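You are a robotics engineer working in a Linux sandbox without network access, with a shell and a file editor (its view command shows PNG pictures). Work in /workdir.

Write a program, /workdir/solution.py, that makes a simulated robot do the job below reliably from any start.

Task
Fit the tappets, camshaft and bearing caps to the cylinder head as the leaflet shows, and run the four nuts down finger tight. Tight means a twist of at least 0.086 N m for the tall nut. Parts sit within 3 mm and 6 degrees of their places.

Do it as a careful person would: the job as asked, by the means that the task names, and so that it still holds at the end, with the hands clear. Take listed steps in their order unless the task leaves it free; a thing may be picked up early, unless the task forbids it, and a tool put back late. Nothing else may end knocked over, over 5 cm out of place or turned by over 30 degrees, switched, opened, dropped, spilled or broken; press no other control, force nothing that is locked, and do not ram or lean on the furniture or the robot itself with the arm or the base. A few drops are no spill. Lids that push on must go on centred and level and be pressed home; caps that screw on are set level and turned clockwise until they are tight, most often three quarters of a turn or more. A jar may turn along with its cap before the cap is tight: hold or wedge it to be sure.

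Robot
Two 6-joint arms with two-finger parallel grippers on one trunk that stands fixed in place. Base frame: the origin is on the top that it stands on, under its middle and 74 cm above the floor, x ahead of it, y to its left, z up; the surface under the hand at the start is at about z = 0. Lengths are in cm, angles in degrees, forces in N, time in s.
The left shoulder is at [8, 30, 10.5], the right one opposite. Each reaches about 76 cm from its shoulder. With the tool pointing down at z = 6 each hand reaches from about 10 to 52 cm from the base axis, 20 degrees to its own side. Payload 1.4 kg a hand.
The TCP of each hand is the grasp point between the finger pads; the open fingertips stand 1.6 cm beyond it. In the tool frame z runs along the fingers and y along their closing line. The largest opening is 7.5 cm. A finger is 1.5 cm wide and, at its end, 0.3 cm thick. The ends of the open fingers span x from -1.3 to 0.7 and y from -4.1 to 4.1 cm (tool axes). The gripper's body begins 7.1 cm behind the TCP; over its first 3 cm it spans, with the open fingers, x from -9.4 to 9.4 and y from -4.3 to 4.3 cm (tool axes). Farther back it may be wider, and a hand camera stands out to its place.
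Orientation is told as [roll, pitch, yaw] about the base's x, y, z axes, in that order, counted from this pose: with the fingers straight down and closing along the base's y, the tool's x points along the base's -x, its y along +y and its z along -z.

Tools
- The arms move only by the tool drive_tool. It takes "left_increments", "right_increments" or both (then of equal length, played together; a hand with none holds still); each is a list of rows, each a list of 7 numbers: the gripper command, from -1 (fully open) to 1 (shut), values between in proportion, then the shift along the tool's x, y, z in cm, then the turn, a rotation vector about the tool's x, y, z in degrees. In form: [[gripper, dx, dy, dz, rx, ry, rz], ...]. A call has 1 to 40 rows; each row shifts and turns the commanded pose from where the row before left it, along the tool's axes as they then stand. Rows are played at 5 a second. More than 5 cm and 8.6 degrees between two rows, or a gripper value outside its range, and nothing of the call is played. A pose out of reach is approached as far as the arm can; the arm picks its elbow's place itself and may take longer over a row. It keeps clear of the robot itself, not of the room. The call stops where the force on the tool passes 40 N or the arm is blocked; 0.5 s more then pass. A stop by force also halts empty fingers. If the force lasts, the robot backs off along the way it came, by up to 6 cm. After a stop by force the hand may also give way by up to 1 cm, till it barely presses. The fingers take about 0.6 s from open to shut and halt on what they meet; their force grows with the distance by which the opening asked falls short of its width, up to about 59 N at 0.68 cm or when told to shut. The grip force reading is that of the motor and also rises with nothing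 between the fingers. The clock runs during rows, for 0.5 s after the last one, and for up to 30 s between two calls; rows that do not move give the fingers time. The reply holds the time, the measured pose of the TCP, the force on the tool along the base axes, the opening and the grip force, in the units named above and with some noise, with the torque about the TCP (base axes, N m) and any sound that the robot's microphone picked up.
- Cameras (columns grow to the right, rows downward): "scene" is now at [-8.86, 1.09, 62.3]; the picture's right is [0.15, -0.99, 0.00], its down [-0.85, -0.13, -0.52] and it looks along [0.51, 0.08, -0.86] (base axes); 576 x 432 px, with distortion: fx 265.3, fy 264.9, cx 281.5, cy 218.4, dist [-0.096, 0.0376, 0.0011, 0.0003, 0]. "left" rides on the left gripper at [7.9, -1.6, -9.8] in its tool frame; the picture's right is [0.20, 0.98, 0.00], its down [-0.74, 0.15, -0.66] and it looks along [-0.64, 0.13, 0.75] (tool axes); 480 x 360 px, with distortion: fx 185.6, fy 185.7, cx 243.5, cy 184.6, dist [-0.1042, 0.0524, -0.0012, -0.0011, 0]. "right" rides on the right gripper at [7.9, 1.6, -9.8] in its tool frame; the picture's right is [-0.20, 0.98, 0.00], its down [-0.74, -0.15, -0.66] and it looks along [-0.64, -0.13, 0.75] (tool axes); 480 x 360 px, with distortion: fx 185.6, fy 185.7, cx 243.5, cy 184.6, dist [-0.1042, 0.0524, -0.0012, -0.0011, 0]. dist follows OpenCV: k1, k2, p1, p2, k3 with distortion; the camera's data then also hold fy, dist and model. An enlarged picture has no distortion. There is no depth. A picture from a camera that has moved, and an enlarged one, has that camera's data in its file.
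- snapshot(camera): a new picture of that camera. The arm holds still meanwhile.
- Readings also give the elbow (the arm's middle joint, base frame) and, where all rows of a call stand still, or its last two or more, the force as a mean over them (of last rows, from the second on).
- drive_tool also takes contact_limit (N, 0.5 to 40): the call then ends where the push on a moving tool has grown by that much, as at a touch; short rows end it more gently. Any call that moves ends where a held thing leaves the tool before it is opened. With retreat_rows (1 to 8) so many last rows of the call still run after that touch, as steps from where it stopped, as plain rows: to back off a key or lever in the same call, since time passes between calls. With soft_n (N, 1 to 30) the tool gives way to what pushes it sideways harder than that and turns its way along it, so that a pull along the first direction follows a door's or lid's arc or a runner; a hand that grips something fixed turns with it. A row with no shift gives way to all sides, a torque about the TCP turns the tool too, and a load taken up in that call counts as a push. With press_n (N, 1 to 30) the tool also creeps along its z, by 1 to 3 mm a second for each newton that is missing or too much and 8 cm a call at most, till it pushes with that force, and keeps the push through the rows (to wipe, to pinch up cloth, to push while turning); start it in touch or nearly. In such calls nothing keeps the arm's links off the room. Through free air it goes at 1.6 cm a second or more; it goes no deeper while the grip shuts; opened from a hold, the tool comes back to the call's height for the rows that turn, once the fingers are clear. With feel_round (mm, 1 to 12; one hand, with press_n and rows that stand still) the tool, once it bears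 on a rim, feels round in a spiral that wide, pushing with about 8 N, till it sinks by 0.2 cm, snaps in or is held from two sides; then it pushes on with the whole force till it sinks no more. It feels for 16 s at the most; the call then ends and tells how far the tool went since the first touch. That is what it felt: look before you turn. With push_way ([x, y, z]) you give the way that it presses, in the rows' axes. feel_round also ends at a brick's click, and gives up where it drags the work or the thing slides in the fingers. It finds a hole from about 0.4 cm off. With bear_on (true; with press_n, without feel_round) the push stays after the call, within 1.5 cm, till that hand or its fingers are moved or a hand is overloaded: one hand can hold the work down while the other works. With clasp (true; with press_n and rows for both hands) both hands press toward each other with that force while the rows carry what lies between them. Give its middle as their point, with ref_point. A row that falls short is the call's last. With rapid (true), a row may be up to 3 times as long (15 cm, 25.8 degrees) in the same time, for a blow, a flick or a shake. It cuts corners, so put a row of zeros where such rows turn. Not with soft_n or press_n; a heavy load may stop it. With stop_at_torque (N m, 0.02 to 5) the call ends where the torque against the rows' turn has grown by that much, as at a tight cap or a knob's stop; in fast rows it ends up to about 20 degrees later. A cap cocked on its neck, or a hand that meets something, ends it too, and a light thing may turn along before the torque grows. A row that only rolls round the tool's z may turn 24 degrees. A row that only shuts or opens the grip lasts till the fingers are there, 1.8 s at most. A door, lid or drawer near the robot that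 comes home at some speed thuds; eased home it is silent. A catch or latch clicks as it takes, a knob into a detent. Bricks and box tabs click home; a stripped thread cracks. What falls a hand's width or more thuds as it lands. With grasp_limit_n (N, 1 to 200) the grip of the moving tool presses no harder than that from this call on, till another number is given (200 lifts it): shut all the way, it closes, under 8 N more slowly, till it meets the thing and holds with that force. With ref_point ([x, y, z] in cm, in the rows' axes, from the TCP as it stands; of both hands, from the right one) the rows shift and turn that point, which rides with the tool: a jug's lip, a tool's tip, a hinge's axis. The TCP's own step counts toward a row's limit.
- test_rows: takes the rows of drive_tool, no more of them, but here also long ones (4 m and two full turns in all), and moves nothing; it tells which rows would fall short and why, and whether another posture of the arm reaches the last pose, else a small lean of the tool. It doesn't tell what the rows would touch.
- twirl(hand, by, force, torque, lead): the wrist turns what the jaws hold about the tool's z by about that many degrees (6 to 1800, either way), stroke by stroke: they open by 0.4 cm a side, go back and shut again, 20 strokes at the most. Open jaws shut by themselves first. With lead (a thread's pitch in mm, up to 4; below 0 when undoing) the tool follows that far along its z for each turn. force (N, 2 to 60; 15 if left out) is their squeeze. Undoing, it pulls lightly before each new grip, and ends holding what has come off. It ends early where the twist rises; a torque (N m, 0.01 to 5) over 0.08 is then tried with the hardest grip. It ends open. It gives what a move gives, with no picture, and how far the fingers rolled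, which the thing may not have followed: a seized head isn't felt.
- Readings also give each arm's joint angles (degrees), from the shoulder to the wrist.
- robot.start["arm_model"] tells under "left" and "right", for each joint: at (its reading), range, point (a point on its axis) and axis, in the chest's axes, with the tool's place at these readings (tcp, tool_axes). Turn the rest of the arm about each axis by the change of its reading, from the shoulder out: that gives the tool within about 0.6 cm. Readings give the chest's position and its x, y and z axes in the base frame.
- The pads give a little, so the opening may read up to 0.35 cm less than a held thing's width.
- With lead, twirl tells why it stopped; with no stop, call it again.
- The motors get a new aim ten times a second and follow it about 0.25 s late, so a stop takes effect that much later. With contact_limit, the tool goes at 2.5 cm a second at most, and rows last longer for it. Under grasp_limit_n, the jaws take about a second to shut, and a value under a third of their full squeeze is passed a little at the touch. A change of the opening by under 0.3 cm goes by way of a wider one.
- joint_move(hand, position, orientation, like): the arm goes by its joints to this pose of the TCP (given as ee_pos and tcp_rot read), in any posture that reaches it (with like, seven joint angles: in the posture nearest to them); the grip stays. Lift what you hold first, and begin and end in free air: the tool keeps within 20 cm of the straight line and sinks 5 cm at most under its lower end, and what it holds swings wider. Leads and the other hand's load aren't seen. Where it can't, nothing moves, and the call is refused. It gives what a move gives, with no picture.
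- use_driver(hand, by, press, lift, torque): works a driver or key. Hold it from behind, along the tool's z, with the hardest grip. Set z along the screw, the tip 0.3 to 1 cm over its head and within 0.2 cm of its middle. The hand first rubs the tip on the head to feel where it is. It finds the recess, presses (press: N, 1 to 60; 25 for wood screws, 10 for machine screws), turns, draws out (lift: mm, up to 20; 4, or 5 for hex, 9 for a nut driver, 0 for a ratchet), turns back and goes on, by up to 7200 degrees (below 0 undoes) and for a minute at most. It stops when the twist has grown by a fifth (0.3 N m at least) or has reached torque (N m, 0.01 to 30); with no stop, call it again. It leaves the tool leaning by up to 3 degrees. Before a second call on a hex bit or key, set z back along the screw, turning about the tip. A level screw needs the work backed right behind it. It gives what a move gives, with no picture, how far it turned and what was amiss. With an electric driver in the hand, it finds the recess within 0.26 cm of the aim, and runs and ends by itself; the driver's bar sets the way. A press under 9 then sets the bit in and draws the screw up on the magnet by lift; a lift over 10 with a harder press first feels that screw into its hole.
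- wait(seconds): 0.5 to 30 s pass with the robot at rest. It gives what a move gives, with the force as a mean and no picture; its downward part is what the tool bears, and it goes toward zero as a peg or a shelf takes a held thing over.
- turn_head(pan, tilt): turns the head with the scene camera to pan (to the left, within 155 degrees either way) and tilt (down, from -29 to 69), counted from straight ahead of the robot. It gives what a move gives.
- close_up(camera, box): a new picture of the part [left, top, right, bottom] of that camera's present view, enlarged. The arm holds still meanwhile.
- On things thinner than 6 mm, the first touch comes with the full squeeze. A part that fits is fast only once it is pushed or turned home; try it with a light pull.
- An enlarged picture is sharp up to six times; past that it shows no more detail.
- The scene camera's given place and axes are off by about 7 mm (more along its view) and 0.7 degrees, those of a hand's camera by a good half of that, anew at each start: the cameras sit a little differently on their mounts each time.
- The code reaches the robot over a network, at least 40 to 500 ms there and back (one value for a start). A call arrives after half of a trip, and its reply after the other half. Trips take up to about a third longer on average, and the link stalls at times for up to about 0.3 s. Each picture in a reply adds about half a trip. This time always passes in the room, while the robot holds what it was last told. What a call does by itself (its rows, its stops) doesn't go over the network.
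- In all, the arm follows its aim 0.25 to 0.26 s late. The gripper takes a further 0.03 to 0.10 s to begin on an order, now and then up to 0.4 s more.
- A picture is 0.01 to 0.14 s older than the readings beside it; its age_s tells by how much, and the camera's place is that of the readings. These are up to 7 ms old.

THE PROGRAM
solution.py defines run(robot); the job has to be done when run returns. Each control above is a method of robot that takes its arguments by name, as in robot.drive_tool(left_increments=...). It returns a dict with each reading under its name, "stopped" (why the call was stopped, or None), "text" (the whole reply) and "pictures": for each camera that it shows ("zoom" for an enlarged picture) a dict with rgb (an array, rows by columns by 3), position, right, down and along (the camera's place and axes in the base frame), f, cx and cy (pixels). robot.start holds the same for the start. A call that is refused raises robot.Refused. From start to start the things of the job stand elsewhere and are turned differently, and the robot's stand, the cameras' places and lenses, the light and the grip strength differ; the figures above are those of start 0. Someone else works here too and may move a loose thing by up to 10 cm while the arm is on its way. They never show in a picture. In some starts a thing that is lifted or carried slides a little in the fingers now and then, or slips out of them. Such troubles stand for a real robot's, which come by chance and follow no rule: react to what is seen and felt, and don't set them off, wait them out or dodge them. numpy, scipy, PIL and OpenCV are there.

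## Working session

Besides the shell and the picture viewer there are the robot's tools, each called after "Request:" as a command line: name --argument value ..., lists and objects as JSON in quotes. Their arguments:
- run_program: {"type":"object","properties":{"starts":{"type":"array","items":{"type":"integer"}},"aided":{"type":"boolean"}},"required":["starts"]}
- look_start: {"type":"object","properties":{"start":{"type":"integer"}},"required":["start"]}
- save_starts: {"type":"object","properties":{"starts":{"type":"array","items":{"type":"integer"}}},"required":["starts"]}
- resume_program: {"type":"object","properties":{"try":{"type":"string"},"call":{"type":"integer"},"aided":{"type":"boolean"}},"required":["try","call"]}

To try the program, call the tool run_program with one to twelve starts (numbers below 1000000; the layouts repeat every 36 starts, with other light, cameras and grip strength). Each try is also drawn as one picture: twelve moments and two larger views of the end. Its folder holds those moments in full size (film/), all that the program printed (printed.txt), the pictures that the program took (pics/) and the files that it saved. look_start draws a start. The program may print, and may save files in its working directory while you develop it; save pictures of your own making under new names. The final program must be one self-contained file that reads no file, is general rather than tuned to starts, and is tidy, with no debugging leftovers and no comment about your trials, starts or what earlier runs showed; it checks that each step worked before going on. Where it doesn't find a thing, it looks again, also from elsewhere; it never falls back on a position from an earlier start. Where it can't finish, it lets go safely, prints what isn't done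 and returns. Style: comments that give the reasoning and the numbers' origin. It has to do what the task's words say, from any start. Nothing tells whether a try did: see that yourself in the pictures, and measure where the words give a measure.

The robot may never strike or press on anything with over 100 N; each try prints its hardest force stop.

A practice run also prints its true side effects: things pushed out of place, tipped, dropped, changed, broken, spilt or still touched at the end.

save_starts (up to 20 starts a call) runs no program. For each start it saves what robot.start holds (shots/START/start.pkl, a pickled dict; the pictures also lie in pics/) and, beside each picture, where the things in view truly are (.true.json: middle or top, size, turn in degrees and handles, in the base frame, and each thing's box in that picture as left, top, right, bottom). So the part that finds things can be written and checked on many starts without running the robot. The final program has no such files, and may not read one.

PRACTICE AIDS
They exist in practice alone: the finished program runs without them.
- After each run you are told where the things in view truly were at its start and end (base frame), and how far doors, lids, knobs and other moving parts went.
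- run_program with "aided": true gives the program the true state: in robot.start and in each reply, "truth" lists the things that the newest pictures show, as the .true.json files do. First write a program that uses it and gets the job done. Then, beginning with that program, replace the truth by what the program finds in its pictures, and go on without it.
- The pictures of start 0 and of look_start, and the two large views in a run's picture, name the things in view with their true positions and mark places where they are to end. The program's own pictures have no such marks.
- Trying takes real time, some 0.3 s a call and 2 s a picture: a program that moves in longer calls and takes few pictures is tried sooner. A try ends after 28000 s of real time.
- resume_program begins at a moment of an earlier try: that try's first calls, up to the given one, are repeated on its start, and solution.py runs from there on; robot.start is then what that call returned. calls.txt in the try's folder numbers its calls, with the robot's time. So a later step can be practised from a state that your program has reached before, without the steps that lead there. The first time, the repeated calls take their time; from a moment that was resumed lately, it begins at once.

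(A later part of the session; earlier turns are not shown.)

Request:
run_program --starts '[1,14,38,41]' --aided true

```text
start 1: the program ran to its end; ended at 1463 s after 955 calls; force stops 0; side effects: none; picture: runs/025_start1/film.png
truly, at the start (base frame, cm): small black tappet middle [51.3, -20.8, 1.3], turned 50.0 degrees; large bright tappet middle [43.7, -16.5, 1.3], turned -149.0 degrees; small black tappet middle [44.3, 27.4, 1.3], turned -135.0 degrees; bearing cap middle [39.9, 39.3, 0.9], turned -166.0 degrees; bearing cap middle [13.8, -11.6, 0.9], turned 13.0 degrees; camshaft middle [44.0, 0.7, 3.7], turned -90.0 degrees; tall nut middle [32.0, 31.9, 0.7], turned -92.0 degrees; tall nut middle [15.6, 22.6, 0.7], turned 96.0 degrees; tall nut middle [19.4, -9.1, 0.7], turned 158.0 degrees; tall nut middle [14.3, -20.1, 0.7], turned 30.0 degrees; leaflet middle [63.3, 4.2, 13.3], turned -93.0 degrees
truly, at the end (base frame, cm): small black tappet middle [51.3, -20.8, 1.3], turned 50.0 degrees; large bright tappet middle [43.7, -16.5, 1.3], turned -149.0 degrees; large bright tappet middle [20.5, 43.3, 1.3], turned 77.0 degrees; small black tappet middle [44.3, 27.4, 1.3], turned -135.0 degrees; bearing cap middle [41.7, -44.2, 2.1], turned -166.0 degrees; bearing cap middle [43.3, -42.6, 0.9], turned 59.0 degrees; camshaft middle [44.0, 0.7, 3.7], turned -90.0 degrees; tall nut middle [32.0, 31.9, 0.7], turned -92.0 degrees; tall nut middle [15.6, 22.6, 0.7], turned 96.0 degrees; tall nut middle [19.4, -9.1, 0.7], turned 158.0 degrees; tall nut middle [14.3, -20.1, 0.7], turned 30.0 degrees
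EXCEPTION Traceback (most recent call last):
  File "solution.py", line 2843, in _script
    part=bad[0] if bad else caps[n%len(caps)]
                                 ~^~~~~~~~~~
ZeroDivisionError: integer modulo by zero

EXCEPTION Traceback (most recent call last):
  File "solution.py", line 2843, in _script
    part=bad[0] if bad else caps[n%len(caps)]
                                 ~^~~~~~~~~~
ZeroDivisionError: integer modulo by zero

Not done: the large tappet at -2.4 cm is not fitted; the large tappet at 2.4 cm is not fitted; the small tappet at -9.6 cm is not fitted; the small tappet at 9.6 cm is not fitted; the camshaft is not 
real 1858 cpu 335

start 14: the program ran to its end; ended at 304 s after 262 calls; force stops 0; side effects: none; picture: runs/025_start14/film.png
truly, at the start (base frame, cm): small black tappet middle [17.3, -49.1, 1.3], turned 6.0 degrees; large bright tappet middle [32.9, -52.7, 1.3], turned -14.0 degrees; large bright tappet middle [28.2, 26.1, 1.3], turned 57.0 degrees; small black tappet middle [0.5, 14.4, 1.3], turned -112.0 degrees; bearing cap middle [25.6, 15.0, 0.9], turned 114.0 degrees; bearing cap middle [25.1, -38.0, 0.9], turned -58.0 degrees; camshaft middle [34.0, -14.3, 3.7], turned -90.0 degrees; tall nut middle [40.0, 7.0, 0.7], turned 58.0 degrees; tall nut middle [32.4, 2.9, 0.7], turned 64.0 degrees; tall nut middle [6.8, -12.3, 0.7], turned -83.0 degrees; tall nut middle [37.5, -39.1, 0.7], turned 135.0 degrees; leaflet middle [55.9, -15.4, 13.3], turned -93.0 degrees
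truly, at the end (base frame, cm): small black tappet middle [17.3, -49.1, 1.3], turned 6.0 degrees; large bright tappet middle [32.9, -52.7, 1.3], turned -14.0 degrees; large bright tappet middle [28.2, 26.1, 1.3], turned 57.0 degrees; small black tappet middle [0.5, 14.4, 1.3], turned -112.0 degrees; bearing cap middle [32.4, 11.2, 0.9], turned 163.0 degrees; bearing cap middle [44.4, 19.9, 1.1], turned 15.0 degrees; camshaft middle [34.0, -14.3, 3.7], turned -90.0 degrees; tall nut middle [40.0, 7.0, 0.7], turned 58.0 degrees; tall nut middle [32.4, 2.9, 0.7], turned 64.0 degrees; tall nut middle [6.8, -12.3, 0.7], turned -83.0 degrees; tall nut middle [37.5, -39.1, 0.7], turned 135.0 degrees; leaflet middle [55.9, -15.4, 13.3], turned -93.0 degrees
Not done: the large tappet at -2.4 cm is not fitted; the large tappet at 2.4 cm is not fitted; the small tappet at -9.6 cm is not fitted; the small tappet at 9.6 cm is not fitted; the camshaft is not 
real 395 cpu 40

start 38: the program ran to its end; ended at 796 s after 588 calls; force stops 0; side effects: none; picture: runs/025_start38/film.png
truly, at the start (base frame, cm): small black tappet middle [19.4, -35.9, 1.3], turned 101.0 degrees; large bright tappet middle [26.5, -27.7, 1.3], turned 161.0 degrees; large bright tappet middle [43.5, 20.5, 1.3], turned -96.0 degrees; small black tappet middle [36.5, 16.2, 1.3], turned -36.0 degrees; bearing cap middle [13.4, 16.7, 0.9], turned -114.0 degrees; camshaft middle [44.0, -4.3, 3.7], turned -90.0 degrees; tall nut middle [41.6, 37.1, 0.7], turned 22.0 degrees; tall nut middle [36.1, 29.2, 0.7], turned 174.0 degrees; tall nut middle [23.5, -16.1, 0.7], turned -61.0 degrees; tall nut middle [55.5, -25.9, 0.7], turned -158.0 degrees; leaflet middle [65.4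, -0.1, 13.3], turned -86.0 degrees
truly, at the end (base frame, cm): small black tappet middle [19.4, -35.9, 1.3], turned 101.0 degrees; large bright tappet middle [26.5, -27.7, 1.3], turned 161.0 degrees; large bright tappet middle [43.5, 20.5, 1.3], turned -96.0 degrees; small black tappet middle [36.5, 16.2, 1.3], turned -36.0 degrees; bearing cap middle [13.4, 16.7, 0.9], turned -114.0 degrees; bearing cap middle [37.2, 41.5, 1.1], turned -39.0 degrees; camshaft middle [44.0, -4.3, 3.7], turned -90.0 degrees; tall nut middle [41.6, 37.1, 0.7], turned 22.0 degrees; tall nut middle [36.1, 29.1, 0.7], turned 174.0 degrees; tall nut middle [23.5, -16.1, 0.7], turned -61.0 degrees; tall nut middle [55.5, -25.9, 0.7], turned -158.0 degrees
Not done: the large tappet at -2.4 cm is not fitted; the large tappet at 2.4 cm is not fitted; the small tappet at -9.6 cm is not fitted; the small tappet at 9.6 cm is not fitted; the camshaft is not 
real 1111 cpu 160

start 41: the program ran to its end; ended at 975 s after 632 calls; force stops 0; side effects: none; picture: runs/025_start41/film.png
truly, at the start (base frame, cm): small black tappet middle [44.3, -33.3, 1.3], turned 21.0 degrees; large bright tappet middle [15.2, -25.1, 1.3], turned 40.0 degrees; large bright tappet middle [39.8, 23.9, 1.3], turned -177.0 degrees; small black tappet middle [47.6, 23.8, 1.3], turned -73.0 degrees; bearing cap middle [18.0, -10.6, 0.9], turned 70.0 degrees; bearing cap middle [34.0, -26.6, 0.9], turned -28.0 degrees; camshaft middle [41.9, 12.4, 2.1], turned -27.0 degrees; tall nut middle [39.6, 36.0, 0.7], turned 134.0 degrees; tall nut middle [30.1, 27.1, 0.7], turned 113.0 degrees; tall nut middle [23.9, -30.9, 0.7], turned 82.0 degrees; tall nut middle [50.8, -23.0, 0.7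], turned -167.0 degrees; leaflet middle [64.5, -4.1, 13.3], turned -90.0 degrees
truly, at the end (base frame, cm): small black tappet middle [44.3, -33.3, 1.3], turned 21.0 degrees; large bright tappet middle [15.2, -25.1, 1.3], turned 40.0 degrees; large bright tappet middle [39.8, 23.9, 1.3], turned -177.0 degrees; small black tappet middle [47.6, 23.8, 1.3], turned -73.0 degrees; bearing cap middle [45.8, 41.7, 0.9], turned -132.0 degrees; bearing cap middle [45.6, -22.5, 0.9], turned -151.0 degrees; camshaft middle [41.9, 12.4, 2.1], turned -27.0 degrees; tall nut middle [39.6, 36.0, 0.7], turned 134.0 degrees; tall nut middle [30.1, 27.1, 0.7], turned 113.0 degrees; tall nut middle [23.9, -30.9, 0.7], turned 82.0 degrees; tall nut middle [50.8, -23.0, 0.7], turned -167.0 degrees
Not done: the large tappet at -2.4 cm is not fitted; the large tappet at 2.4 cm is not fitted; the small tappet at -9.6 cm is not fitted; the small tappet at 9.6 cm is not fitted; the camshaft is not 
real 1276 cpu 204
```

```bash
cd /workdir; for s in 1 14 38 41; do echo == $s; grep -E "ROLL|Setback|!!" runs/025_start$s/dev.txt | cut -c1-200; done
```

```text
== 1
ROLL away from 0 wanted 90 believed 90 truth [(0, [43.0, -21.4, 0.9])] 
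Setback: a cap is not where it should be.
ROLL away from -0 wanted 90 believed 90 truth [(0, [33.3, 39.9, 0.9])] 
Setback: a cap is not where it should be.
ROLL away from 0 wanted -90 believed -90 truth [(90, [45.7, -27.3, 1.1])] 
ROLL away from -90 wanted -180 believed -179 truth [(180, [37.8, -33.7, 0.9])] 
ROLL HOME from -179 wanted 90 believed 90 truth [(180, [25.7, -18.4, 0.9])] 
Setback: a cap is not where it should be.
ROLL away from -0 wanted 90 believed 90 truth [(0, [17.6, -29.3, 0.9])] 
Setback: a cap is not where it should be.
ROLL HOME from 180 wanted -90 believed -90 truth [(180, [49.7, -45.0, 0.9])] 
Setback: a cap is not where it should be.
ROLL away from -0 wanted 90 believed -179 truth [(180, [49.7, -45.0, 0.9])] 
Setback: the cap is the other way up.
ROLL HOME from -179 wanted 90 believed 90 truth [(180, [43.8, -42.6, 0.9])] 
Setback: a cap is not where it should be.
   733 !! ["right hand out of reach, approached as far as the arm can: row 1 (row 1: the arm can't take that pose from this posture; short by 0.0 cm and 4.0 degrees)"]
ROLL away from 1 wanted 90 believed 90 truth [(98, [42.4, -43.4, 2.6]), (180, [43.5, -42.4, 0.9])] 
Setback: a cap is not where it should be.
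Setback: integer modulo by zero.
Setback: integer modulo by zero.
== 14
ROLL away from 0 wanted 90 believed 177 truth [(0, [25.6, 15.0, 0.9])] 
Setback: the cap is the other way up.
ROLL HOME from 177 wanted 90 believed -3 truth [(0, [25.6, 15.0, 0.9])] 
Setback: the cap is the other way up.
   133 !! ['right hand out of reach, approached as far as the arm can: row 6 (row 6: the arm would meet the other arm; short by 0.4 cm and 0.0 degrees)']
ROLL away from -3 wanted 90 believed 91 truth [(0, [32.4, 11.2, 0.9])] 
ROLL away from 91 wanted 180 believed -90 truth [(0, [32.4, 11.2, 0.9])] 
Setback: the cap is the other way up.
ROLL away from -90 wanted -180 believed 85 truth [(0, [32.4, 11.2, 0.9])] 
Setback: the cap is the other way up.
ROLL away from 85 wanted 180 believed -91 truth [(0, [32.4, 11.2, 0.9])] 
Setback: the cap is the other way up.
ROLL away from -91 wanted -180 believed 94 truth [(0, [32.4, 11.2, 0.9])] 
Setback: the cap is the other way up.
ROLL away from 94 wanted 180 believed -83 truth [(0, [32.4, 11.2, 0.9])] 
Setback: the cap is the other way up.
ROLL away from -83 wanted -180 believed 92 truth [(0, [32.4, 11.2, 0.9])] 
Setback: the cap is the other way up.
ROLL away from 92 wanted 180 believed -87 truth [(0, [32.4, 11.2, 0.9])] 
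Setback: the cap is the other way up.
ROLL away from -87 wanted -180 believed -86 truth [(0, [32.4, 11.2, 0.9])] 
Setback: a cap is not where it should be.
ROLL away from 0 wanted 90 believed 90 truth [(90, [44.4, 19.9, 1.1])] 
== 38
ROLL away from -0 wanted -90 believed -89 truth [(90, [31.2, -38.4, 1.1])] 
ROLL away from -89 wanted -180 believed -179 truth [(180, [30.9, -37.5, 0.9])] 
ROLL HOME from -179 wanted -90 believed -89 truth [(90, [26.5, -44.0, 1.1])] 
ROLL HOME from -89 wanted 0 believed 0 truth [(0, [46.3, -41.9, 0.9])] 
ROLL away from 0 wanted 90 believed 90 truth [(90, [35.1, -36.9, 1.1])] 
ROLL away from 90 wanted 180 believed -180 truth [(180, [37.5, -43.3, 0.9])] 
ROLL HOME from -180 wanted 90 believed 90 truth [(180, [23.1, -44.2, 0.9])] 
Setback: a cap is not where it should be.
ROLL HOME from -180 wanted -90 believed -90 truth [(180, [31.1, 20.5, 0.9])] 
Setback: a cap is not where it should be.
ROLL HOME from 180 wanted 90 believed 90 truth [(180, [27.6, 43.2, 0.9])] 
Setback: a cap is not where it should be.
ROLL HOME from -180 wanted -90 believed -90 truth [(180, [24.5, 17.1, 0.9])] 
Setback: a cap is not where it should be.
ROLL HOME from -180 wanted -90 believed -90 truth [(180, [35.2, 38.4, 0.9])] 
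Setback: a cap is not where it should be.
ROLL HOME from 180 wanted -90 believed -90 truth [(90, [37.2, 41.5, 1.1])] 
== 41
ROLL away from 0 wanted -90 believed -91 truth [(90, [32.6, 40.8, 1.1])] 
ROLL away from -91 wanted -180 believed 87 truth [(90, [32.6, 40.8, 1.1])] 
Setback: the cap is the other way up.
ROLL away from 87 wanted 180 believed -97 truth [(90, [32.6, 40.8, 1.1])] 
Setback: the cap is the other way up.
ROLL away from -97 wanted -180 believed -97 truth [(90, [32.6, 40.8, 1.1])] 
Setback: a cap is not where it should be.
ROLL away from 90 wanted 180 believed -180 truth [(180, [28.4, 39.0, 0.9])] 
ROLL HOME from -180 wanted 90 believed 90 truth [(180, [33.3, 38.7, 0.9])] 
Setback: a cap is not where it should be.
ROLL HOME from -180 wanted 90 believed 90 truth [(180, [28.7, 31.1, 0.9])] 
Setback: a cap is not where it should be.
ROLL HOME from -180 wanted 90 believed -180 truth [] 
Setback: a cap is not where it should be.
ROLL HOME from -180 wanted -90 believed -90 truth [(180, [31.5, 34.0, 0.9])] 
Setback: a cap is not where it should be.
ROLL away from -0 wanted 90 believed 90 truth [(0, [45.6, -22.5, 0.9])] 
Setback: a cap is not where it should be.
ROLL HOME from 179 wanted -90 believed -90 truth [(180, [33.4, 40.2, 0.9])] 
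Setback: a cap is not where it should be.
ROLL HOME from -180 wanted -90 believed -90 truth [(180, [45.8, 41.7, 0.9])] 
Setback: a cap is not where it should be.
```

```bash
cd /workdir && grep -vE "fallen|rank|survey|sees Head|^      " runs/025_start38/dev.txt | cut -c1-220 | sed -n 1,140p
```

```text
     9 scene sees Leaflet  0.99 120 
     66 scene sees camshaft  0.74 412 
77 t88 move cap right 8.81 [ 54.23 -44.21  -0.03] [ 31.72 -37.95   0.96] lean 15.00 [-15.00  49.00  56.00  63.00  96.00  25.00] [-56.00  10.00 141.00  29.00  28.00  -5.00] 
     81 right sees cap  0.95 186 [-0.03  0.14 -0.35] [ 0.31 -0.08  0.10]
     81 right sees cap flipped 0.05 0.86 202 
   82 stage err [-0.23  0.02  0.25] [ 0.10  0.15 -0.01] F [ 2.00 -1.00  2.00] op 3.81 0.1
     83 right sees cap  0.88 186 [ 0.07  0.02  0.00] [ 0.70 -0.18 -0.03]
     83 right sees cap flipped 0.10 0.80 202 
   84 stage err [-0.13 -0.04  0.02] [ 0.26  0.39 -0.05] F [-2.00 -1.00  2.00] op 3.81 0.0
   85 shut err [-0.14 -0.03 -0.04] [ 0.29  0.47 -0.07] F [-5.00  1.00  2.00] op 2.1 50.0
   86 lifted  F [-8.00  1.00 -3.00] op 2.1 49.7
     87 right sees cap held 0.83 109 [-0.17 -0.01 -0.11] [ 0.38  0.53  0.78]
     87 right sees cap flipped 0.15 0.72 125 
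     90 right sees cap held 0.86 107 [-0.03 -0.06 -0.03] [-1.46 -0.05  0.33]
     90 right sees cap flipped 0.20 0.74 124 
   94 set down err [ 0.09  0.03 -0.24] [-0.48  0.08  0.11] F [-3.00 -1.00  5.00] op 2.1 50.3
     98 right sees cap  0.86 161 [-0.07  0.20  0.12] [ 0.72  6.30 -0.11]
     98 right sees cap flipped 0.34 0.69 175 
ROLL away from -0 wanted -90 believed -89 truth [(90, [31.2, -38.4, 1.1])] 
100 t129 move cap right 7.36 [ 31.77 -38.00   0.89] [ 31.85 -36.83   2.10] lean 90.00 [-23.00  16.00 109.00  57.00  91.00  24.00] [-47.00  18.00 124.00  42.00  37.00  -2.00] 
     104 right sees cap  0.89 202 [-0.08  0.12 -0.05] [ 0.70 -0.12  0.23]
     104 right sees cap flipped 0.12 0.80 186 
   105 stage err [-0.14 -0.09 -0.19] [ 0.23  0.26  0.02] F [ 0.00 -1.00  2.00] op 3.39 0.0
     106 right sees cap  0.84 202 [-0.01  0.04 -0.00] [ 1.35 -0.10  0.18]
     106 right sees cap flipped 0.23 0.76 186 
   107 stage err [-0.11  0.02 -0.06] [-0.02  0.07 -0.05] F [ 2.00 -2.00  2.00] op 3.39 0.0
   108 shut err [-0.16  0.06 -0.22] [ 0.17  0.46 -0.12] F [-1.00 -1.00  2.00] op 1.78 50.0
   109 lifted  F [ 3.00 -0.00 -2.00] op 1.78 50.1
     110 right sees cap held 0.83 129 [ 0.01  0.05  0.08] [ 2.55  0.19  0.72]
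     110 right sees cap flipped 0.36 0.72 122 
     113 right sees cap held 0.76 130 [ 0.07 -0.10 -0.06] [-1.87 -0.23 -0.33]
   115 set down err [-0.11  0.02 -0.26] [ 0.49 -0.03  0.06] F [-1.00  0.00  2.00] op 1.78 50.0
     119 right sees cap  0.82 181 [ 0.24 -0.82  0.16] [ 0.56 -0.17 -3.16]
ROLL away from -89 wanted -180 believed -179 truth [(180, [30.9, -37.5, 0.9])] 
121 t155 move cap right 7.56 [ 30.71 -37.61   1.64] [ 26.65 -43.82   1.79] lean 180.00 [-21.00  15.00 111.00  56.00  91.00  22.00] [   5.00   17.00  134.00   32.00  154.00    4.00] 
     125 right sees cap  0.83 202 [-0.13  0.07  0.07] [ 0.12 -0.31 -0.51]
     125 right sees cap flipped 0.02 0.84 186 
   126 stage err [-0.08 -0.03 -0.13] [ 0.21  0.39  0.07] F [-1.00 -0.00  4.00] op 3.78 0.0
     127 right sees cap  0.77 202 [ 0.00  0.03  0.02] [ 0.26 -0.24 -0.23]
     127 right sees cap flipped 0.05 0.78 186 
   128 stage err [-0.08  0.02 -0.07] [ 0.15  0.33  0.00] F [ 1.00 -2.00  1.00] op 3.78 0.0
   129 shut err [-0.08  0.04 -0.07] [ 0.15  0.33  0.00] F [-1.00 -0.00  2.00] op 2.11 49.7
   130 lifted  F [ 3.00  1.00 -2.00] op 2.11 50.5
     131 right sees cap held 0.70 158 [ 0.02 -0.00  0.01] [-0.12 -0.13  0.06]
     131 right sees cap flipped 0.08 0.69 144 
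     134 right sees cap held 0.81 160 [ 0.07  0.07 -0.09] [ 1.12  0.64  0.11]
     134 right sees cap flipped 0.13 0.79 145 
   138 set down err [-0.08 -0.21 -0.11] [ 1.00  0.41 -0.27] F [-1.00  0.00  4.00] op 2.11 50.4
     142 right sees cap  0.81 182 [ 0.18 -0.00 -0.63] [ 0.78 -0.16 -0.53]
     142 right sees cap flipped 0.28 0.69 165 
ROLL HOME from -179 wanted -90 believed -89 truth [(90, [26.5, -44.0, 1.1])] 
144 t185 move cap right 7.46 [ 26.42 -43.11   1.10] [ 46.48 -42.58   0.66] lean 90.00 [-26.00  11.00 115.00  55.00  92.00 -28.00] [  4.00  41.00  88.00  40.00 143.00 -15.00] 
     148 right sees cap  0.74 202 [-0.10  0.33  0.24] [ 1.20  0.19  0.34]
     148 right sees cap flipped 0.02 0.75 186 
   149 stage err [-0.04  0.00 -0.03] [-0.33  0.44  0.05] F [-0.00 -1.00  2.00] op 3.41 0.1
     150 right sees cap  0.83 202 [-0.01  0.01 -0.02] [ 1.48  0.11  0.22]
     150 right sees cap flipped 0.10 0.77 186 
   151 stage err [ 0.07  0.06 -0.00] [-0.12 -0.00  0.04] F [ 3.00 -3.00  1.00] op 3.41 0.1
   152 shut err [-0.07  0.10 -0.06] [ 0.07  0.30  0.03] F [ 1.00  0.00  1.00] op 1.76 50.2
   153 lifted  F [-2.00  1.00 -4.00] op 1.76 50.4
     154 right sees cap held 0.85 132 [-0.00  0.00  0.11] [ 3.03 -0.42  0.63]
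     154 right sees cap flipped 0.25 0.72 124 
     157 right sees cap held 0.84 132 [-0.00  0.01  0.02] [ 0.22  0.05  0.12]
     157 right sees cap flipped 0.39 0.72 124 
   160 set down err [-0.01  0.11 -0.24] [-0.53 -0.08 -0.22] F [ 0.00  1.00  1.00] op 1.76 49.7
     164 right sees cap  0.84 161 [ 0.12 -1.28 -0.23] [ 0.30 -0.45 -2.11]
ROLL HOME from -89 wanted 0 believed 0 truth [(0, [46.3, -41.9, 0.9])] 
166 t211 move cap right 7.63 [ 46.19 -41.89  -0.23] [ 35.55 -38.09   0.96] lean 0.00 [-14.00  42.00  69.00  70.00  91.00 -25.00] [  18.00   20.00  128.00   35.00  152.00    2.00] 
     170 right sees cap  0.86 186 [ 0.05  0.07 -0.13] [ 0.60  0.07  0.18]
     170 right sees cap flipped 0.03 0.79 202 
   171 stage err [-0.01  0.11  0.06] [-0.25  0.16  0.20] F [10.00 -2.00  2.00] op 3.76 0.0
     172 right sees cap  0.84 186 [-0.06  0.00  0.05] [-0.92  0.06 -0.09]
     172 right sees cap flipped 0.09 0.74 202 
   173 stage err [ 0.11  0.11  0.28] [-0.24 -0.36 -0.02] F [ 5.00  0.00  2.00] op 3.76 0.0
   174 shut err [ 0.03  0.10  0.06] [-0.38 -0.08 -0.02] F [-1.00  1.00  2.00] op 2.13 50.0
   175 lifted  F [ 0.00  1.00 -4.00] op 2.13 49.7
     176 right sees cap held 0.90 108 [ 0.03  0.03 -0.06] [ 0.56  0.01 -0.47]
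     176 right sees cap flipped 0.11 0.80 129 
     179 right sees cap held 0.89 108 [ 0.04 -0.01  0.04] [-0.42 -0.32 -0.09]
     179 right sees cap flipped 0.13 0.79 130 
   183 set down err [ 0.01 -0.09 -0.14] [ 0.46 -0.01 -0.61] F [-1.00  1.00  4.00] op 2.13 50.2
     187 right sees cap  0.81 129 [-0.11 -0.21  0.30] [ 0.22  3.99  0.27]
     187 right sees cap flipped 0.26 0.64 144 
ROLL away from 0 wanted 90 believed 90 truth [(90, [35.1, -36.9, 1.1])] 
189 t241 move cap right 7.40 [ 35.60 -37.88   0.89] [ 37.72 -45.12   2.10] lean 90.00 [ -7.00  22.00 100.00  59.00  91.00 -27.00] [  1.00  31.00 105.00  42.00 144.00  -4.00] 
     193 right sees cap  0.89 186 [ 0.11 -0.15  0.08] [ 1.40 -0.49 -0.18]
     193 right sees cap flipped 0.03 0.82 202 
   194 stage err [-0.13  0.03 -0.14] [-0.14  0.12  0.15] F [ 4.00 -1.00  2.00] op 3.42 0.0
     195 right sees cap  0.82 186 [-0.12 -0.04 -0.07] [ 2.42 -0.11 -0.26]
     195 right sees cap flipped 0.04 0.79 202 
   196 stage err [-0.07 -0.00 -0.19] [-0.09  0.22 -0.07] F [ 2.00  0.00  3.00] op 3.42 0.1
   197 shut err [-0.12  0.01 -0.24] [ 0.01  0.32 -0.16] F [ 1.00 -2.00  2.00] op 1.78 49.6
   198 lifted  F [-1.00 -0.00 -2.00] op 1.78 50.2
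     199 right sees cap held 0.85 122 [-0.01  0.11 -0.11] [ 3.28  0.52 -0.77]
     199 right sees cap flipped 0.10 0.76 130 
     202 right sees cap held 0.80 79 [ 0.03 -0.00 -0.00] [-0.15  0.00 -0.36]
     202 right sees cap flipped -0.02 0.77 133 
   204 set down err [ 0.02  0.11 -0.21] [-0.36 -0.22 -0.06] F [ 1.00  0.00  4.00] op 1.78 49.9
     208 right sees cap  0.82 182 [ 0.17  1.21  0.14] [ 0.02  0.23  4.32]
     208 right sees cap flipped 0.15 0.67 166 
ROLL away from 90 wanted 180 believed -180 truth [(180, [37.5, -43.3, 0.9])] 
211 t266 move cap right 7.79 [ 37.43 -43.38   1.66] [ 20.69 -45.25   1.79] lean 180.00 [-19.00  32.00  86.00  64.00  91.00 -18.00] [-84.00  23.00 128.00  56.00  30.00 -27.00] 
     215 right sees cap  0.79 202 [ 0.04 -0.07  0.14] [ 0.49 -0.13  0.15]
     215 right sees cap flipped 0.02 0.79 186 
   216 stage err [-0.03  0.01  0.01] [-0.08  0.08 -0.12] F [-1.00 -1.00  2.00] op 3.78 0.0
     217 right sees cap  0.73 202 [-0.07  0.02 -0.00] [ 0.12 -0.13 -0.06]
     217 right sees cap flipped 0.05 0.73 186 
   218 stage err [-0.04 -0.03  0.03] [-0.06  0.02  0.02] F [-1.00 -0.00  2.00] op 3.78 0.0
   219 shut err [-0.09 -0.02 -0.09] [-0.16  0.32  0.02] F [-0.00 -0.00  2.00] op 2.13 49.7
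   220 lifted  F [-0.00  1.00 -3.00] op 2.13 50.1
     221 right sees cap held 0.68 158 [-0.07 -0.02  0.16] [-0.37 -2.14 -0.21]
     221 right sees cap flipped 0.08 0.67 144 
     224 right sees cap held 0.78 159 [ 0.11  0.07 -0.16] [ 1.44  2.26  0.27]
     224 right sees cap flipped 0.15 0.74 145 
   228 set down err [ 0.17  0.15 -0.08] [-1.40 -0.24  1.11] F [-0.00  1.00  4.00] op 2.13 50.3
     232 right sees cap  0.37 198 [ 0.62  0.05  0.63] [ 0.12  0.64  0.18]
     232 right sees cap flipped 0.13 0.39 182 
ROLL HOME from -180 wanted 90 believed 90 truth [(180, [23.1, -44.2, 0.9])] 
Setback: a cap is not where it should be.
232 t293 TROUBLE at ['bring', 'set_down', 'locate'] [('left', array([ 25.93,  36.97,  15.77])), ('right', array([ 18.97, -47.78,   4.34]))] 
     238 scene sees camshaft  0.74 412 
250 t301 move cap right 8.11 [ 23.21 -44.31   1.75] [ 29.39  20.35   1.79] lean 180.00 [-42.00  -0.00 128.00  54.00  91.00  30.00] [ 81.00  54.00  73.00  20.00 148.00 -38.00] 
     254 right sees cap  0.77 202 [-0.04 -0.19  0.03] [ 0.39 -0.31 -0.14]
     254 right sees cap flipped 0.07 0.73 186 
   255 stage err [ 0.03 -0.05  0.02] [ 0.21  0.10 -0.11] F [ 1.00  0.00  2.00] op 3.82 0.1
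     256 right sees cap  0.82 202 [ 0.03  0.04 -0.07] [ 0.60  0.29  0.20]
     256 right sees cap flipped 0.10 0.82 186 
   257 stage err [ 0.02 -0.04 -0.07] [ 0.10  0.03 -0.20] F [ 0.00 -2.00  2.00] op 3.82 0.0
   258 shut err [ 0.03 -0.02 -0.07] [ 0.10  0.04  0.08] F [-0.00 -1.00  3.00] op 2.13 49.7
   259 lifted  F [ 0.00 -0.00 -3.00] op 2.13 50.4
     260 right sees cap held 0.85 125 [-0.05  0.01  0.03] [-0.89 -0.08 -0.49]
     260 right sees cap flipped 0.17 0.85 105 
     263 right sees cap held 0.87 126 [-0.05 -0.04  0.30] [-0.74  4.53  0.08]
     263 right sees cap flipped 0.25 0.86 107 
   267 set down err [-0.13 -0.12 -0.01] [-0.37 -0.10  0.24] F [-1.00  2.00  0.00] op 2.11 49.5
     271 right sees cap  0.41 168 [ 0.49  0.17  0.06] [ 0.09  0.58 -0.27]
     271 right sees cap flipped 0.25 0.41 158 
ROLL HOME from -180 wanted -90 believed -90 truth [(180, [31.1, 20.5, 0.9])] 
Setback: a cap is not where it should be.
271 t345 TROUBLE at ['bring', 'set_down', 'locate'] [('left', array([ 25.93,  36.97,  15.77])), ('right', array([ 26.92,  17.54,   3.86]))] 
```

```bash
cd /workdir && grep -vE "fallen|rank|survey|sees Head|^      |stage" runs/025_start41/dev.txt | cut -c1-200 | sed -n 1,48p; echo; grep -vE "fallen|rank|survey|sees Head|^      |stage" runs/025_start14/dev.txt | cut -c1-200 | sed -n 1,62p
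```

```text
     9 scene sees Leaflet  0.98 170 
     66 scene sees camshaft  0.28 400 
     68 scene sees camshaft  0.86 378 
79 t106 move cap left 7.72 [ 18.02 -10.50  -0.07] [ 32.94  42.38   0.96] lean 0.00 [-69.00  40.00  73.00  68.00  92.00 -52.00] [ -9.00  16.00 133.00  29.00  31.00   1.00] 
     83 left sees cap  0.75 186 [ 0.10  0.15  0.16] [-0.10  0.14 -0.40]
     83 left sees cap flipped 0.03 0.69 202 
     85 left sees cap  0.78 186 [ 0.05  0.05  0.04] [ 0.57 -0.19  0.05]
     85 left sees cap flipped 0.10 0.69 202 
   87 shut err [-0.07 -0.09 -0.08] [-0.13  0.13  0.27] F [ 0.00 -0.00  2.00] op 2.15 50.8
   88 lifted  F [ 1.00 -6.00 -3.00] op 2.15 51.0
     89 left sees cap held 0.92 95 [-0.01 -0.00  0.03] [ 0.51 -0.01  1.61]
     89 left sees cap flipped 0.12 0.81 115 
     92 left sees cap held 0.84 96 [-0.05  0.00 -0.05] [-0.03  0.39 -0.33]
     92 left sees cap flipped 0.16 0.74 113 
   96 set down err [-0.02  0.12 -0.05] [-1.40  0.34  0.74] F [-0.00  0.00  5.00] op 2.15 50.3
     100 left sees cap  0.77 113 [-0.01  0.03  0.46] [-0.63  0.55 -0.48]
     100 left sees cap flipped 0.23 0.66 127 
ROLL away from 0 wanted -90 believed -91 truth [(90, [32.6, 40.8, 1.1])] 
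103 t162 move cap left 7.41 [ 32.89  42.04   1.07] [19.18 -6.16  2.10] lean 90.00 [  20.00   14.00  111.00   56.00   91.00   29.00] [-92.00  33.00 101.00  48.00  39.00  -3.00] 
     107 left sees cap  0.62 186 [ 0.08  0.20  0.15] [-0.59 -0.71  0.20]
     107 left sees cap flipped -0.20 0.80 202 
ROLL away from -91 wanted -180 believed 87 truth [(90, [32.6, 40.8, 1.1])] 
Setback: the cap is the other way up.
107 t167 TROUBLE at ['bring', 'pick', 'locate', 'sight'] [('left', array([ 30.88,  41.27,   6.80])), ('right', array([ 25.74, -37.76,  17.29]))] 
110 t174 move cap left 8.77 [ 32.58  40.18   0.66] [ 31.97  41.27   2.10] lean 90.00 [ 14.00  26.00  97.00  64.00  86.00  22.00] [ 57.00  21.00 121.00  42.00 146.00  -4.00] 
     114 left sees cap  0.71 194 [ 0.20 -0.22  0.08] [-2.40 -0.15  0.00]
     114 left sees cap flipped -0.16 0.91 178 
ROLL away from 87 wanted 180 believed -97 truth [(90, [32.6, 40.8, 1.1])] 
Setback: the cap is the other way up.
114 t178 TROUBLE at ['bring', 'pick', 'locate', 'sight'] [('left', array([ 34.59,  40.40,   6.63])), ('right', array([ 25.74, -37.76,  17.29]))] 
117 t184 move cap left 9.00 [ 32.68  42.07   0.69] [ 39.18  43.72   2.10] lean 90.00 [ 22.00  -2.00 129.00  37.00  94.00  31.00] [ -3.00  22.00 117.00  32.00  38.00  -1.00] 
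     121 left sees cap  0.54 186 [-0.46  0.06 -0.07] [ 0.24 -0.15  0.04]
     121 left sees cap flipped 0.12 0.41 202 
     123 left sees cap  0.49 186 [-0.08 -0.08  0.00] [ 0.19  0.01  0.05]
     123 left sees cap flipped 0.17 0.43 202 
ROLL away from -97 wanted -180 believed -97 truth [(90, [32.6, 40.8, 1.1])] 
Setback: a cap is not where it should be.
123 t191 TROUBLE at ['bring', 'pick', 'locate'] [('left', array([ 30.57,  41.15,   4.03])), ('right', array([ 25.74, -37.76,  17.29]))] 
     129 scene sees camshaft  0.28 400 
     131 scene sees camshaft  0.87 378 
154 t247 viewpoint right 494 ['cap'] 
163 t257 viewpoint left 326 ['cap'] 
168 t263 move cap left 10.01 [ 32.44  42.05   0.75] [ 28.79  40.25   2.10] lean 90.00 [  18.00   20.00  104.00   57.00   92.00   26.00] [-12.00  12.00 133.00  35.00  39.00  -1.00] 
     172 left sees cap  0.66 186 [ 0.31  0.10  0.09] [-0.02  0.22  0.16]
     172 left sees cap flipped 0.02 0.62 202 
     174 left sees cap  0.70 186 [-0.03 -0.01 -0.02] [-0.07 -0.12  0.12]
     174 left sees cap flipped 0.10 0.60 202 
   176 shut err [-0.18  0.07 -0.12] [ 0.19  0.50  0.24] F [ 1.00 -1.00  2.00] op 1.76 51.0

     9 scene sees Leaflet  0.97 170 
     66 scene sees camshaft  0.77 401 
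90 t83 viewpoint right 574 ['small tappet'] 
95 t85 move cap left 7.61 [25.85 15.00 -0.07] [ 38.26  25.04   0.96] lean 0.00 [-26.00   4.00 122.00  51.00  91.00 -52.00] [ 24.00  22.00 122.00  27.00 152.00  -8.00] 
     99 left sees cap  0.84 186 [ 0.29 -0.27 -0.39] [-0.97  0.27 -0.59]
     99 left sees cap flipped -0.02 0.83 202 
     101 left sees cap  0.78 186 [-0.03 -0.05 -0.04] [-0.74  0.39 -0.08]
     101 left sees cap flipped -0.08 0.81 202 
ROLL away from 0 wanted 90 believed 177 truth [(0, [25.6, 15.0, 0.9])] 
Setback: the cap is the other way up.
101 t91 TROUBLE at ['bring', 'pick', 'locate', 'sight'] [('left', array([ 27.17,  15.72,   3.71])), ('right', array([ 26.12, -36.83,  15.80]))] 
106 t97 move cap left 8.54 [ 25.50  15.15   1.29] [ 38.01  18.71   1.79] lean 180.00 [-54.00  -6.00 134.00  52.00  89.00 100.00] [  9.00  27.00 117.00  27.00 154.00  -9.00] 
     110 left sees cap  0.59 202 [ 0.02 -0.18 -0.30] [ 0.24  0.59  0.13]
     110 left sees cap flipped -0.10 0.71 186 
ROLL HOME from 177 wanted 90 believed -3 truth [(0, [25.6, 15.0, 0.9])] 
Setback: the cap is the other way up.
110 t104 TROUBLE at ['bring', 'pick', 'locate', 'sight'] [('left', array([ 23.61,  14.39,   6.14])), ('right', array([ 26.12, -36.83,  15.80]))] 
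114 t112 move cap right 8.68 [25.51 15.03 -0.23] [ 31.88  11.53   0.96] lean 8.00 [ 67.00  49.00  55.00  64.00  93.00  41.00] [ 81.00  54.00  67.00  52.00 151.00  -2.00] 
     118 right sees cap  0.79 186 [-0.24  0.04  0.04] [ 1.15  0.05  0.72]
     118 right sees cap flipped -0.01 0.78 202 
     120 right sees cap  0.79 186 [ 0.08 -0.06  0.02] [ 0.74 -0.18  0.22]
     120 right sees cap flipped 0.01 0.74 202 
   122 shut err [ 0.02 -0.07 -0.21] [ 0.20  0.33  0.11] F [ 2.00  3.00  3.00] op 2.13 51.6
   123 lifted  F [-1.00 -1.00 -1.00] op 2.13 52.3
     124 right sees cap held 0.96 97 [-0.04 -0.02  0.01] [ 0.15  0.23  0.48]
     124 right sees cap flipped 0.05 0.85 113 
     127 right sees cap held 0.94 98 [-0.00  0.01  0.00] [-0.08  0.01 -0.11]
     127 right sees cap flipped 0.09 0.83 113 
   131 set down err [ 0.02 -0.16 -0.20] [-0.23 -0.11 -0.08] F [-0.00 -8.00  2.00] op 2.13 51.7
   133 !! ['right hand out of reach, approached as far as the arm can: row 6 (row 6: the arm would meet the other arm; short by 0.4 cm and 0.0 degrees)']
     135 right sees cap  0.54 148 [ 1.12  0.29  0.45] [ 0.51 -0.41  0.32]
     135 right sees cap flipped 0.07 0.56 150 
ROLL away from -3 wanted 90 believed 91 truth [(0, [32.4, 11.2, 0.9])] 
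139 t146 move cap left 7.59 [ 31.23  10.56   1.38] [ 42.61  33.03   2.10] lean 90.00 [-49.00  14.00 109.00  53.00  91.00  56.00] [-21.00  29.00 106.00  37.00  38.00   4.00] 
     143 left sees cap  0.45 186 [-0.91  0.01 -1.47] [-0.21  0.16  0.04]
     143 left sees cap flipped -0.08 0.52 202 
ROLL away from 91 wanted 180 believed -90 truth [(0, [32.4, 11.2, 0.9])] 
Setback: the cap is the other way up.
143 t152 TROUBLE at ['bring', 'pick', 'locate', 'sight'] [('left', array([ 29.62,   8.88,   7.24])), ('right', array([ 26.11, -36.76,  15.93]))] 
146 t158 move cap left 8.66 [ 31.42  11.58   1.55] [ 45.63  15.75   2.10] lean 90.00 [ -31.00    9.00  114.00   53.00   91.00 -106.00] [-42.00  37.00  92.00  48.00  38.00  -3.00] 
     150 left sees cap  0.65 186 [ 1.06  0.15  0.24] [-2.06  0.06 -0.10]
     150 left sees cap flipped -0.02 0.65 202 
     152 left sees cap  0.40 186 [ 0.29  0.00  0.00] [-1.19 -0.08  0.00]
     152 left sees cap flipped -0.25 0.63 202 
ROLL away from -90 wanted -180 believed 85 truth [(0, [32.4, 11.2, 0.9])] 
Setback: the cap is the other way up.
152 t163 TROUBLE at ['bring', 'pick', 'locate', 'sight'] [('left', array([ 31.82,   8.26,   4.91])), ('right', array([ 26.11, -36.76,  15.93]))] 
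157 t170 move cap right 9.10 [ 33.08  10.17   1.32] [ 41.66  15.61   2.10] lean 90.00 [ 57.00  49.00  53.00  66.00  83.00 -19.00] [ 68.00  48.00  75.00  17.00 133.00 -43.00] 
     161 right sees cap  0.57 186 [-0.42 -0.06  0.15] [ 2.33  0.78  0.08]
     161 right sees cap flipped -0.13 0.68 202 
ROLL away from 85 wanted 180 believed -91 truth [(0, [32.4, 11.2, 0.9])] 
Setback: the cap is the other way up.
161 t177 TROUBLE at ['bring', 'pick', 'locate', 'sight'] [('left', array([ 26.11,  36.80,  16.18])), ('right', array([ 32.06,   8.49,   7.47]))] 
164 t184 move cap left 9.11 [ 31.19  10.65   1.37] [ 33.46  14.43   2.10] lean 90.00 [-42.00  15.00 107.00  55.00  92.00  63.00] [ -2.00  26.00 111.00  56.00 142.00  18.00] 
     168 left sees cap  0.65 202 [-1.69  0.16 -0.17] [ 1.72  0.88  0.03]
     168 left sees cap flipped -0.02 0.69 186 
     170 left sees cap  0.51 202 [ 0.20  0.01  0.00] [ 1.80 -0.25 -0.01]
     170 left sees cap flipped -0.15 0.66 186 
ROLL away from -91 wanted -180 believed 94 truth [(0, [32.4, 11.2, 0.9])] 
Setback: the cap is the other way up.
170 t191 TROUBLE at ['bring', 'pick', 'locate', 'sight'] [('left', array([ 32.66,  13.78,   4.72])), ('right', array([ 26.15, -36.73,  15.85]))] 
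175 t199 move cap left 10.02 [ 33.12  11.41   1.28] [ 48.78  25.39   2.10] lean 90.00 [-28.00   4.00 120.00  45.00 112.00  76.00] [-29.00  26.00 110.00  20.00  37.00   6.00] 
```

```bash
cd /workdir && python3 rl.py x1.0 c3 025:41 100 107 114 121 025:14 99 101 110 135 143
```

```text
(no output)
```

View /workdir/v/a.png

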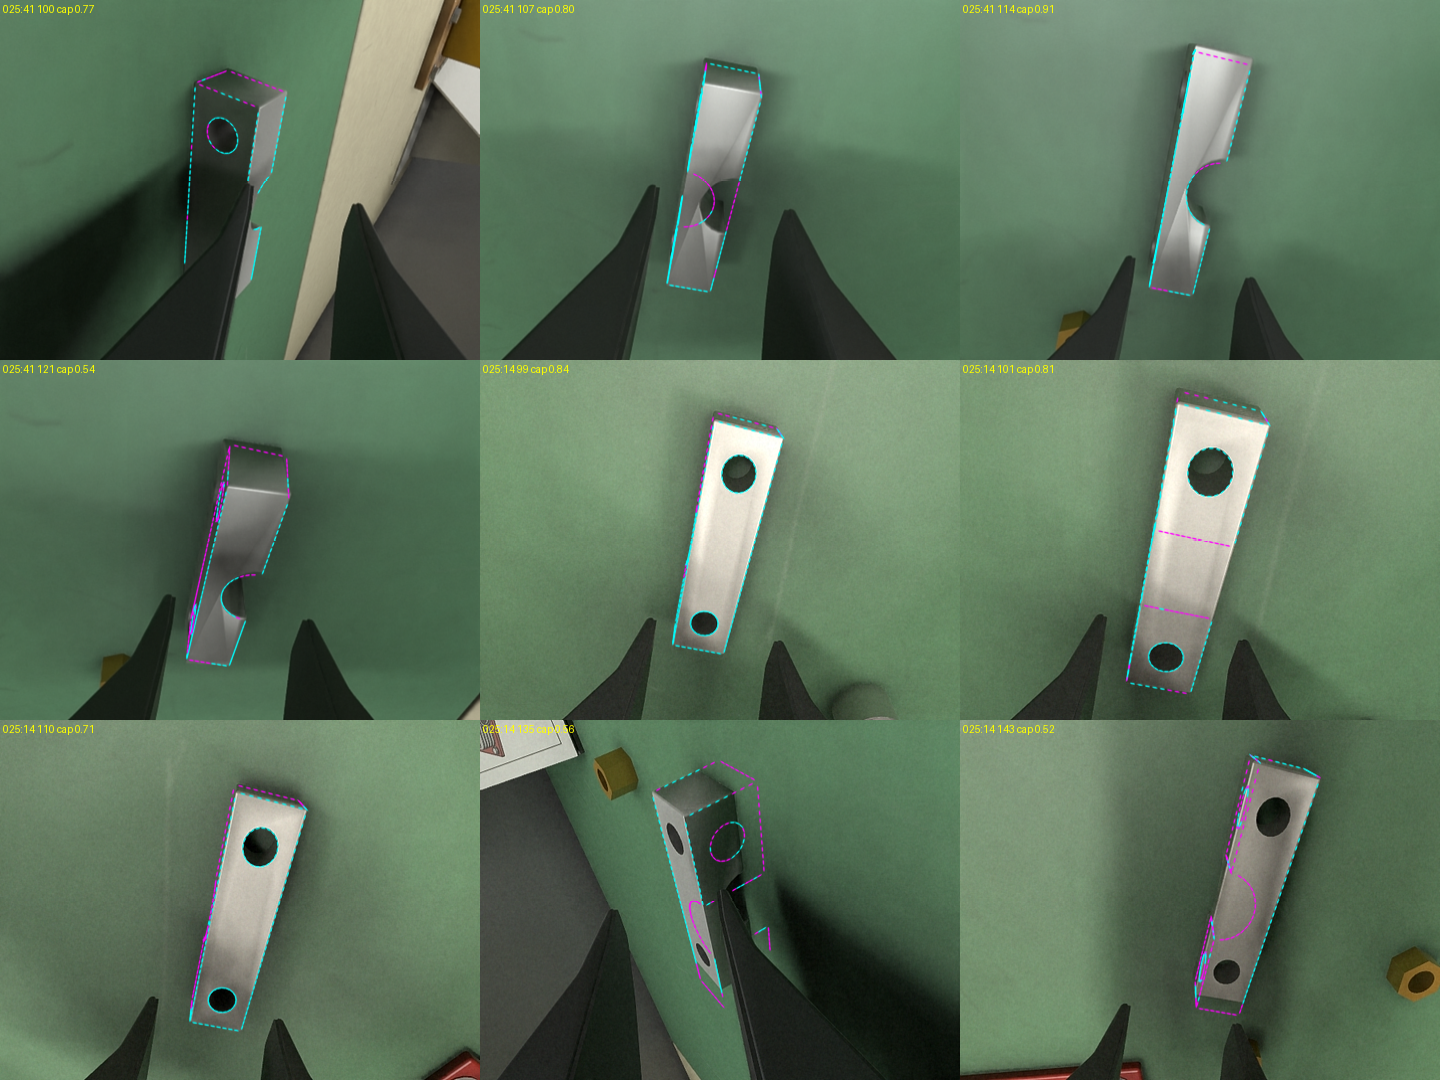

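```bash
cd /workdir && grep -n "flip" src/*.py | grep -v "# dev" | cut -c1-170; cat src/a_geom.py | sed -n 1,169p
```

```text
src/c_models.py:115:# repeats; `waits`: the lies in which it may be left on its way to the head; and a `flip` that turns it over, if it
src/c_models.py:133:        self.flip = pose(self.height * Z, about(Y, 180))
src/c_models.py:134:        self.lies = [(np.eye(4), 0), (on_floor(self, about(Y, 90)), 360), (self.flip, 0)]
src/c_models.py:172:        self.waits, self.flip = [np.eye(4)], None
src/c_models.py:200:        self.flip = pose(self.height * Z, about(X, 180))
src/c_models.py:201:        self.lies = [(np.eye(4), 180), (on_floor(self, about(X, 90)), 360), (self.flip, 180)]
src/c_models.py:264:        self.lies, self.flip = [(self.on_mat(0), 360)], None
src/h_find.py:157:            [yaw + flip + off for flip in range(0, period, 180) for off in (0, -6, 6, -14, 14)]
src/j_job.py:49:        unsure = model.flip is not None and part.sure < 0.25
src/j_job.py:51:            A = adjoint(model.flip)
src/j_job.py:52:            other = self.fit_part(view, model, [view.pose @ fit.T @ model.flip], 0.5, screens, A.T @ prior @ A)
src/j_job.py:58:        flipped = part.sure < -0.03  # one picture's verdict scatters by about that much
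src/j_job.py:59:        T = view.pose @ (other if flipped else fit).T
src/j_job.py:64:        if flipped:
"""Fits the valve gear to the cylinder head in the leaflet's order: large tappets, small tappets, camshaft, caps, nuts.

The arms' readings are off by millimetres and degrees, and the parts go in with less than a millimetre to spare. So
each thing has a model whose edges are fitted to pictures, the joints' errors are first solved from views of the head,
and before a part goes in, that part and its seat are seen in the same hand camera, where the remaining errors cancel.
Each step is checked by sight. After a setback the hands are emptied, lost parts looked for, and the step redone.

Lengths are in cm, angles in degrees unless told otherwise, forces in N.
"""
import copy
import itertools
import re

import cv2
import numpy as np
from scipy.ndimage import grey_dilation
from scipy.optimize import linear_sum_assignment
from scipy.spatial import ConvexHull
from scipy.spatial.transform import Rotation

X, Y, Z = np.eye(3)


# ---------------------------------------------------------------- poses (4 x 4, cm)

def unit(v):
    v = np.asarray(v, float)
    return v / np.maximum(np.linalg.norm(v, axis=-1, keepdims=True), 1e-12)


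def turn(vector):
    """Rotation matrix of a rotation vector in radians."""
    return cv2.Rodrigues(np.asarray(vector, float))[0]


def turn_of(R):
    return Rotation.from_matrix(R).as_rotvec()


def about(axis, degrees):
    return turn(unit(axis) * np.radians(degrees))


def pose(p=(0, 0, 0), R=None):
    T = np.eye(4)
    T[:3, 3] = p
    if R is not None:
        T[:3, :3] = R
    return T


def flat_pose(x, y, z, yaw):
    return pose((x, y, z), about(Z, yaw))


def up(T, height):
    return pose(height * Z) @ T


def inv(T):
    return pose(-T[:3, :3].T @ T[:3, 3], T[:3, :3].T)


def apply(T, points):
    return np.asarray(points, float) @ T[:3, :3].T + T[:3, 3]


def nudge(T, d):
    """T shifted by d[:3] and turned by d[3:], both in its own axes."""
    return T @ pose(d[:3], turn(d[3:]))


def gap(A, B):
    """The nudge that takes A to B."""
    D = inv(A) @ B
    return np.r_[D[:3, 3], turn_of(D[:3, :3])]


def angle_between(a, b):
    return float(np.degrees(np.arccos(np.clip(unit(a) @ unit(b), -1, 1))))


def yaw_of(v):
    return float(np.degrees(np.arctan2(v[1], v[0])))


def wrap(angle, period=360.0):
    return (angle + period / 2) % period - period / 2


def prior_of(shift, degrees):
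    """Information matrix of a pose known to so many cm and degrees (each one number or three)."""
    sd = np.r_[np.ones(3) * shift, np.ones(3) * np.radians(degrees)]
    return np.diag(1 / sd ** 2)


def adjoint(T):
    """Takes a nudge in the axes of T to the same nudge in the axes that T is given in."""
    A = np.zeros((6, 6))
    A[:3, :3] = A[3:, 3:] = T[:3, :3]
    A[:3, 3:] = np.cross(T[:3, 3], T[:3, :3].T).T
    return A


def prior_at(T, shift, degrees, point=(0, 0, 0)):
    """A prior for nudges of T, told for one of the model's points and in the axes that T is given in."""
    A = adjoint(pose(-T[:3, :3] @ point, T[:3, :3]))
    return A.T @ prior_of(shift, degrees) @ A


# ---------------------------------------------------------------- convex solids

class Solid:
    """A convex body as the planes that bound it; it hides edges and stands in the hand's way."""

    def __init__(self, corners, planes=None):
        self.corners = np.asarray(corners, float)
        if planes is None:
            planes = np.unique(np.round(ConvexHull(self.corners).equations, 4), axis=0)
        self.planes = planes
        self.middle = self.corners.mean(0)
        self.radius = np.linalg.norm(self.corners - self.middle, axis=1).max()

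    def moved(self, T):
        normals = self.planes[:, :3] @ T[:3, :3].T
        return Solid(apply(T, self.corners), np.c_[normals, self.planes[:, 3] - normals @ T[:3, 3]])

    def distance(self, points):
        """Lower bound of the distance of points, below 0 inside."""
        return (points @ self.planes[:, :3].T + self.planes[:, 3]).max(-1)

    def hides(self, eye, points, grow=0.0):
        """Which of the points lie behind the solid, seen from the eye."""
        rate = (points - eye) @ self.planes[:, :3].T
        room = grow - (self.planes[:, :3] @ eye + self.planes[:, 3])
        t = room / np.where(np.abs(rate) < 1e-9, 1e-9, rate)
        enter = np.where(rate < -1e-9, t, -np.inf).max(1)
        leave = np.where(rate >= -1e-9, t, np.inf).min(1)
        return (enter < leave) & (enter < 1) & (leave > 0)


def box(xs, ys, zs):
    return Solid(list(itertools.product(xs, ys, zs)))


def ring_points(centre, radius, n, axis=Z, phase=0.0):
    u = X if abs(axis[0]) < 0.5 else Y
    a = phase + np.arange(n) * 2 * np.pi / n
    return np.asarray(centre, float) + radius * (np.outer(np.cos(a), u) + np.outer(np.sin(a), np.cross(axis, u)))


def drum(a, b, radius, n=16):
    axis = unit(np.subtract(b, a))
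    return Solid(np.r_[ring_points(a, radius, n, axis), ring_points(b, radius, n, axis)])


def moved(solids, T):
    return [s.moved(T) for s in solids]


def corners_of(solids):
    return np.concatenate([s.corners for s in solids])


def in_sight(eye, points, solids, grow=0.0):
    seen = np.ones(len(points), bool)
    for solid in solids:
        seen[seen] = ~solid.hides(eye, points[seen], grow)
    return seen
```

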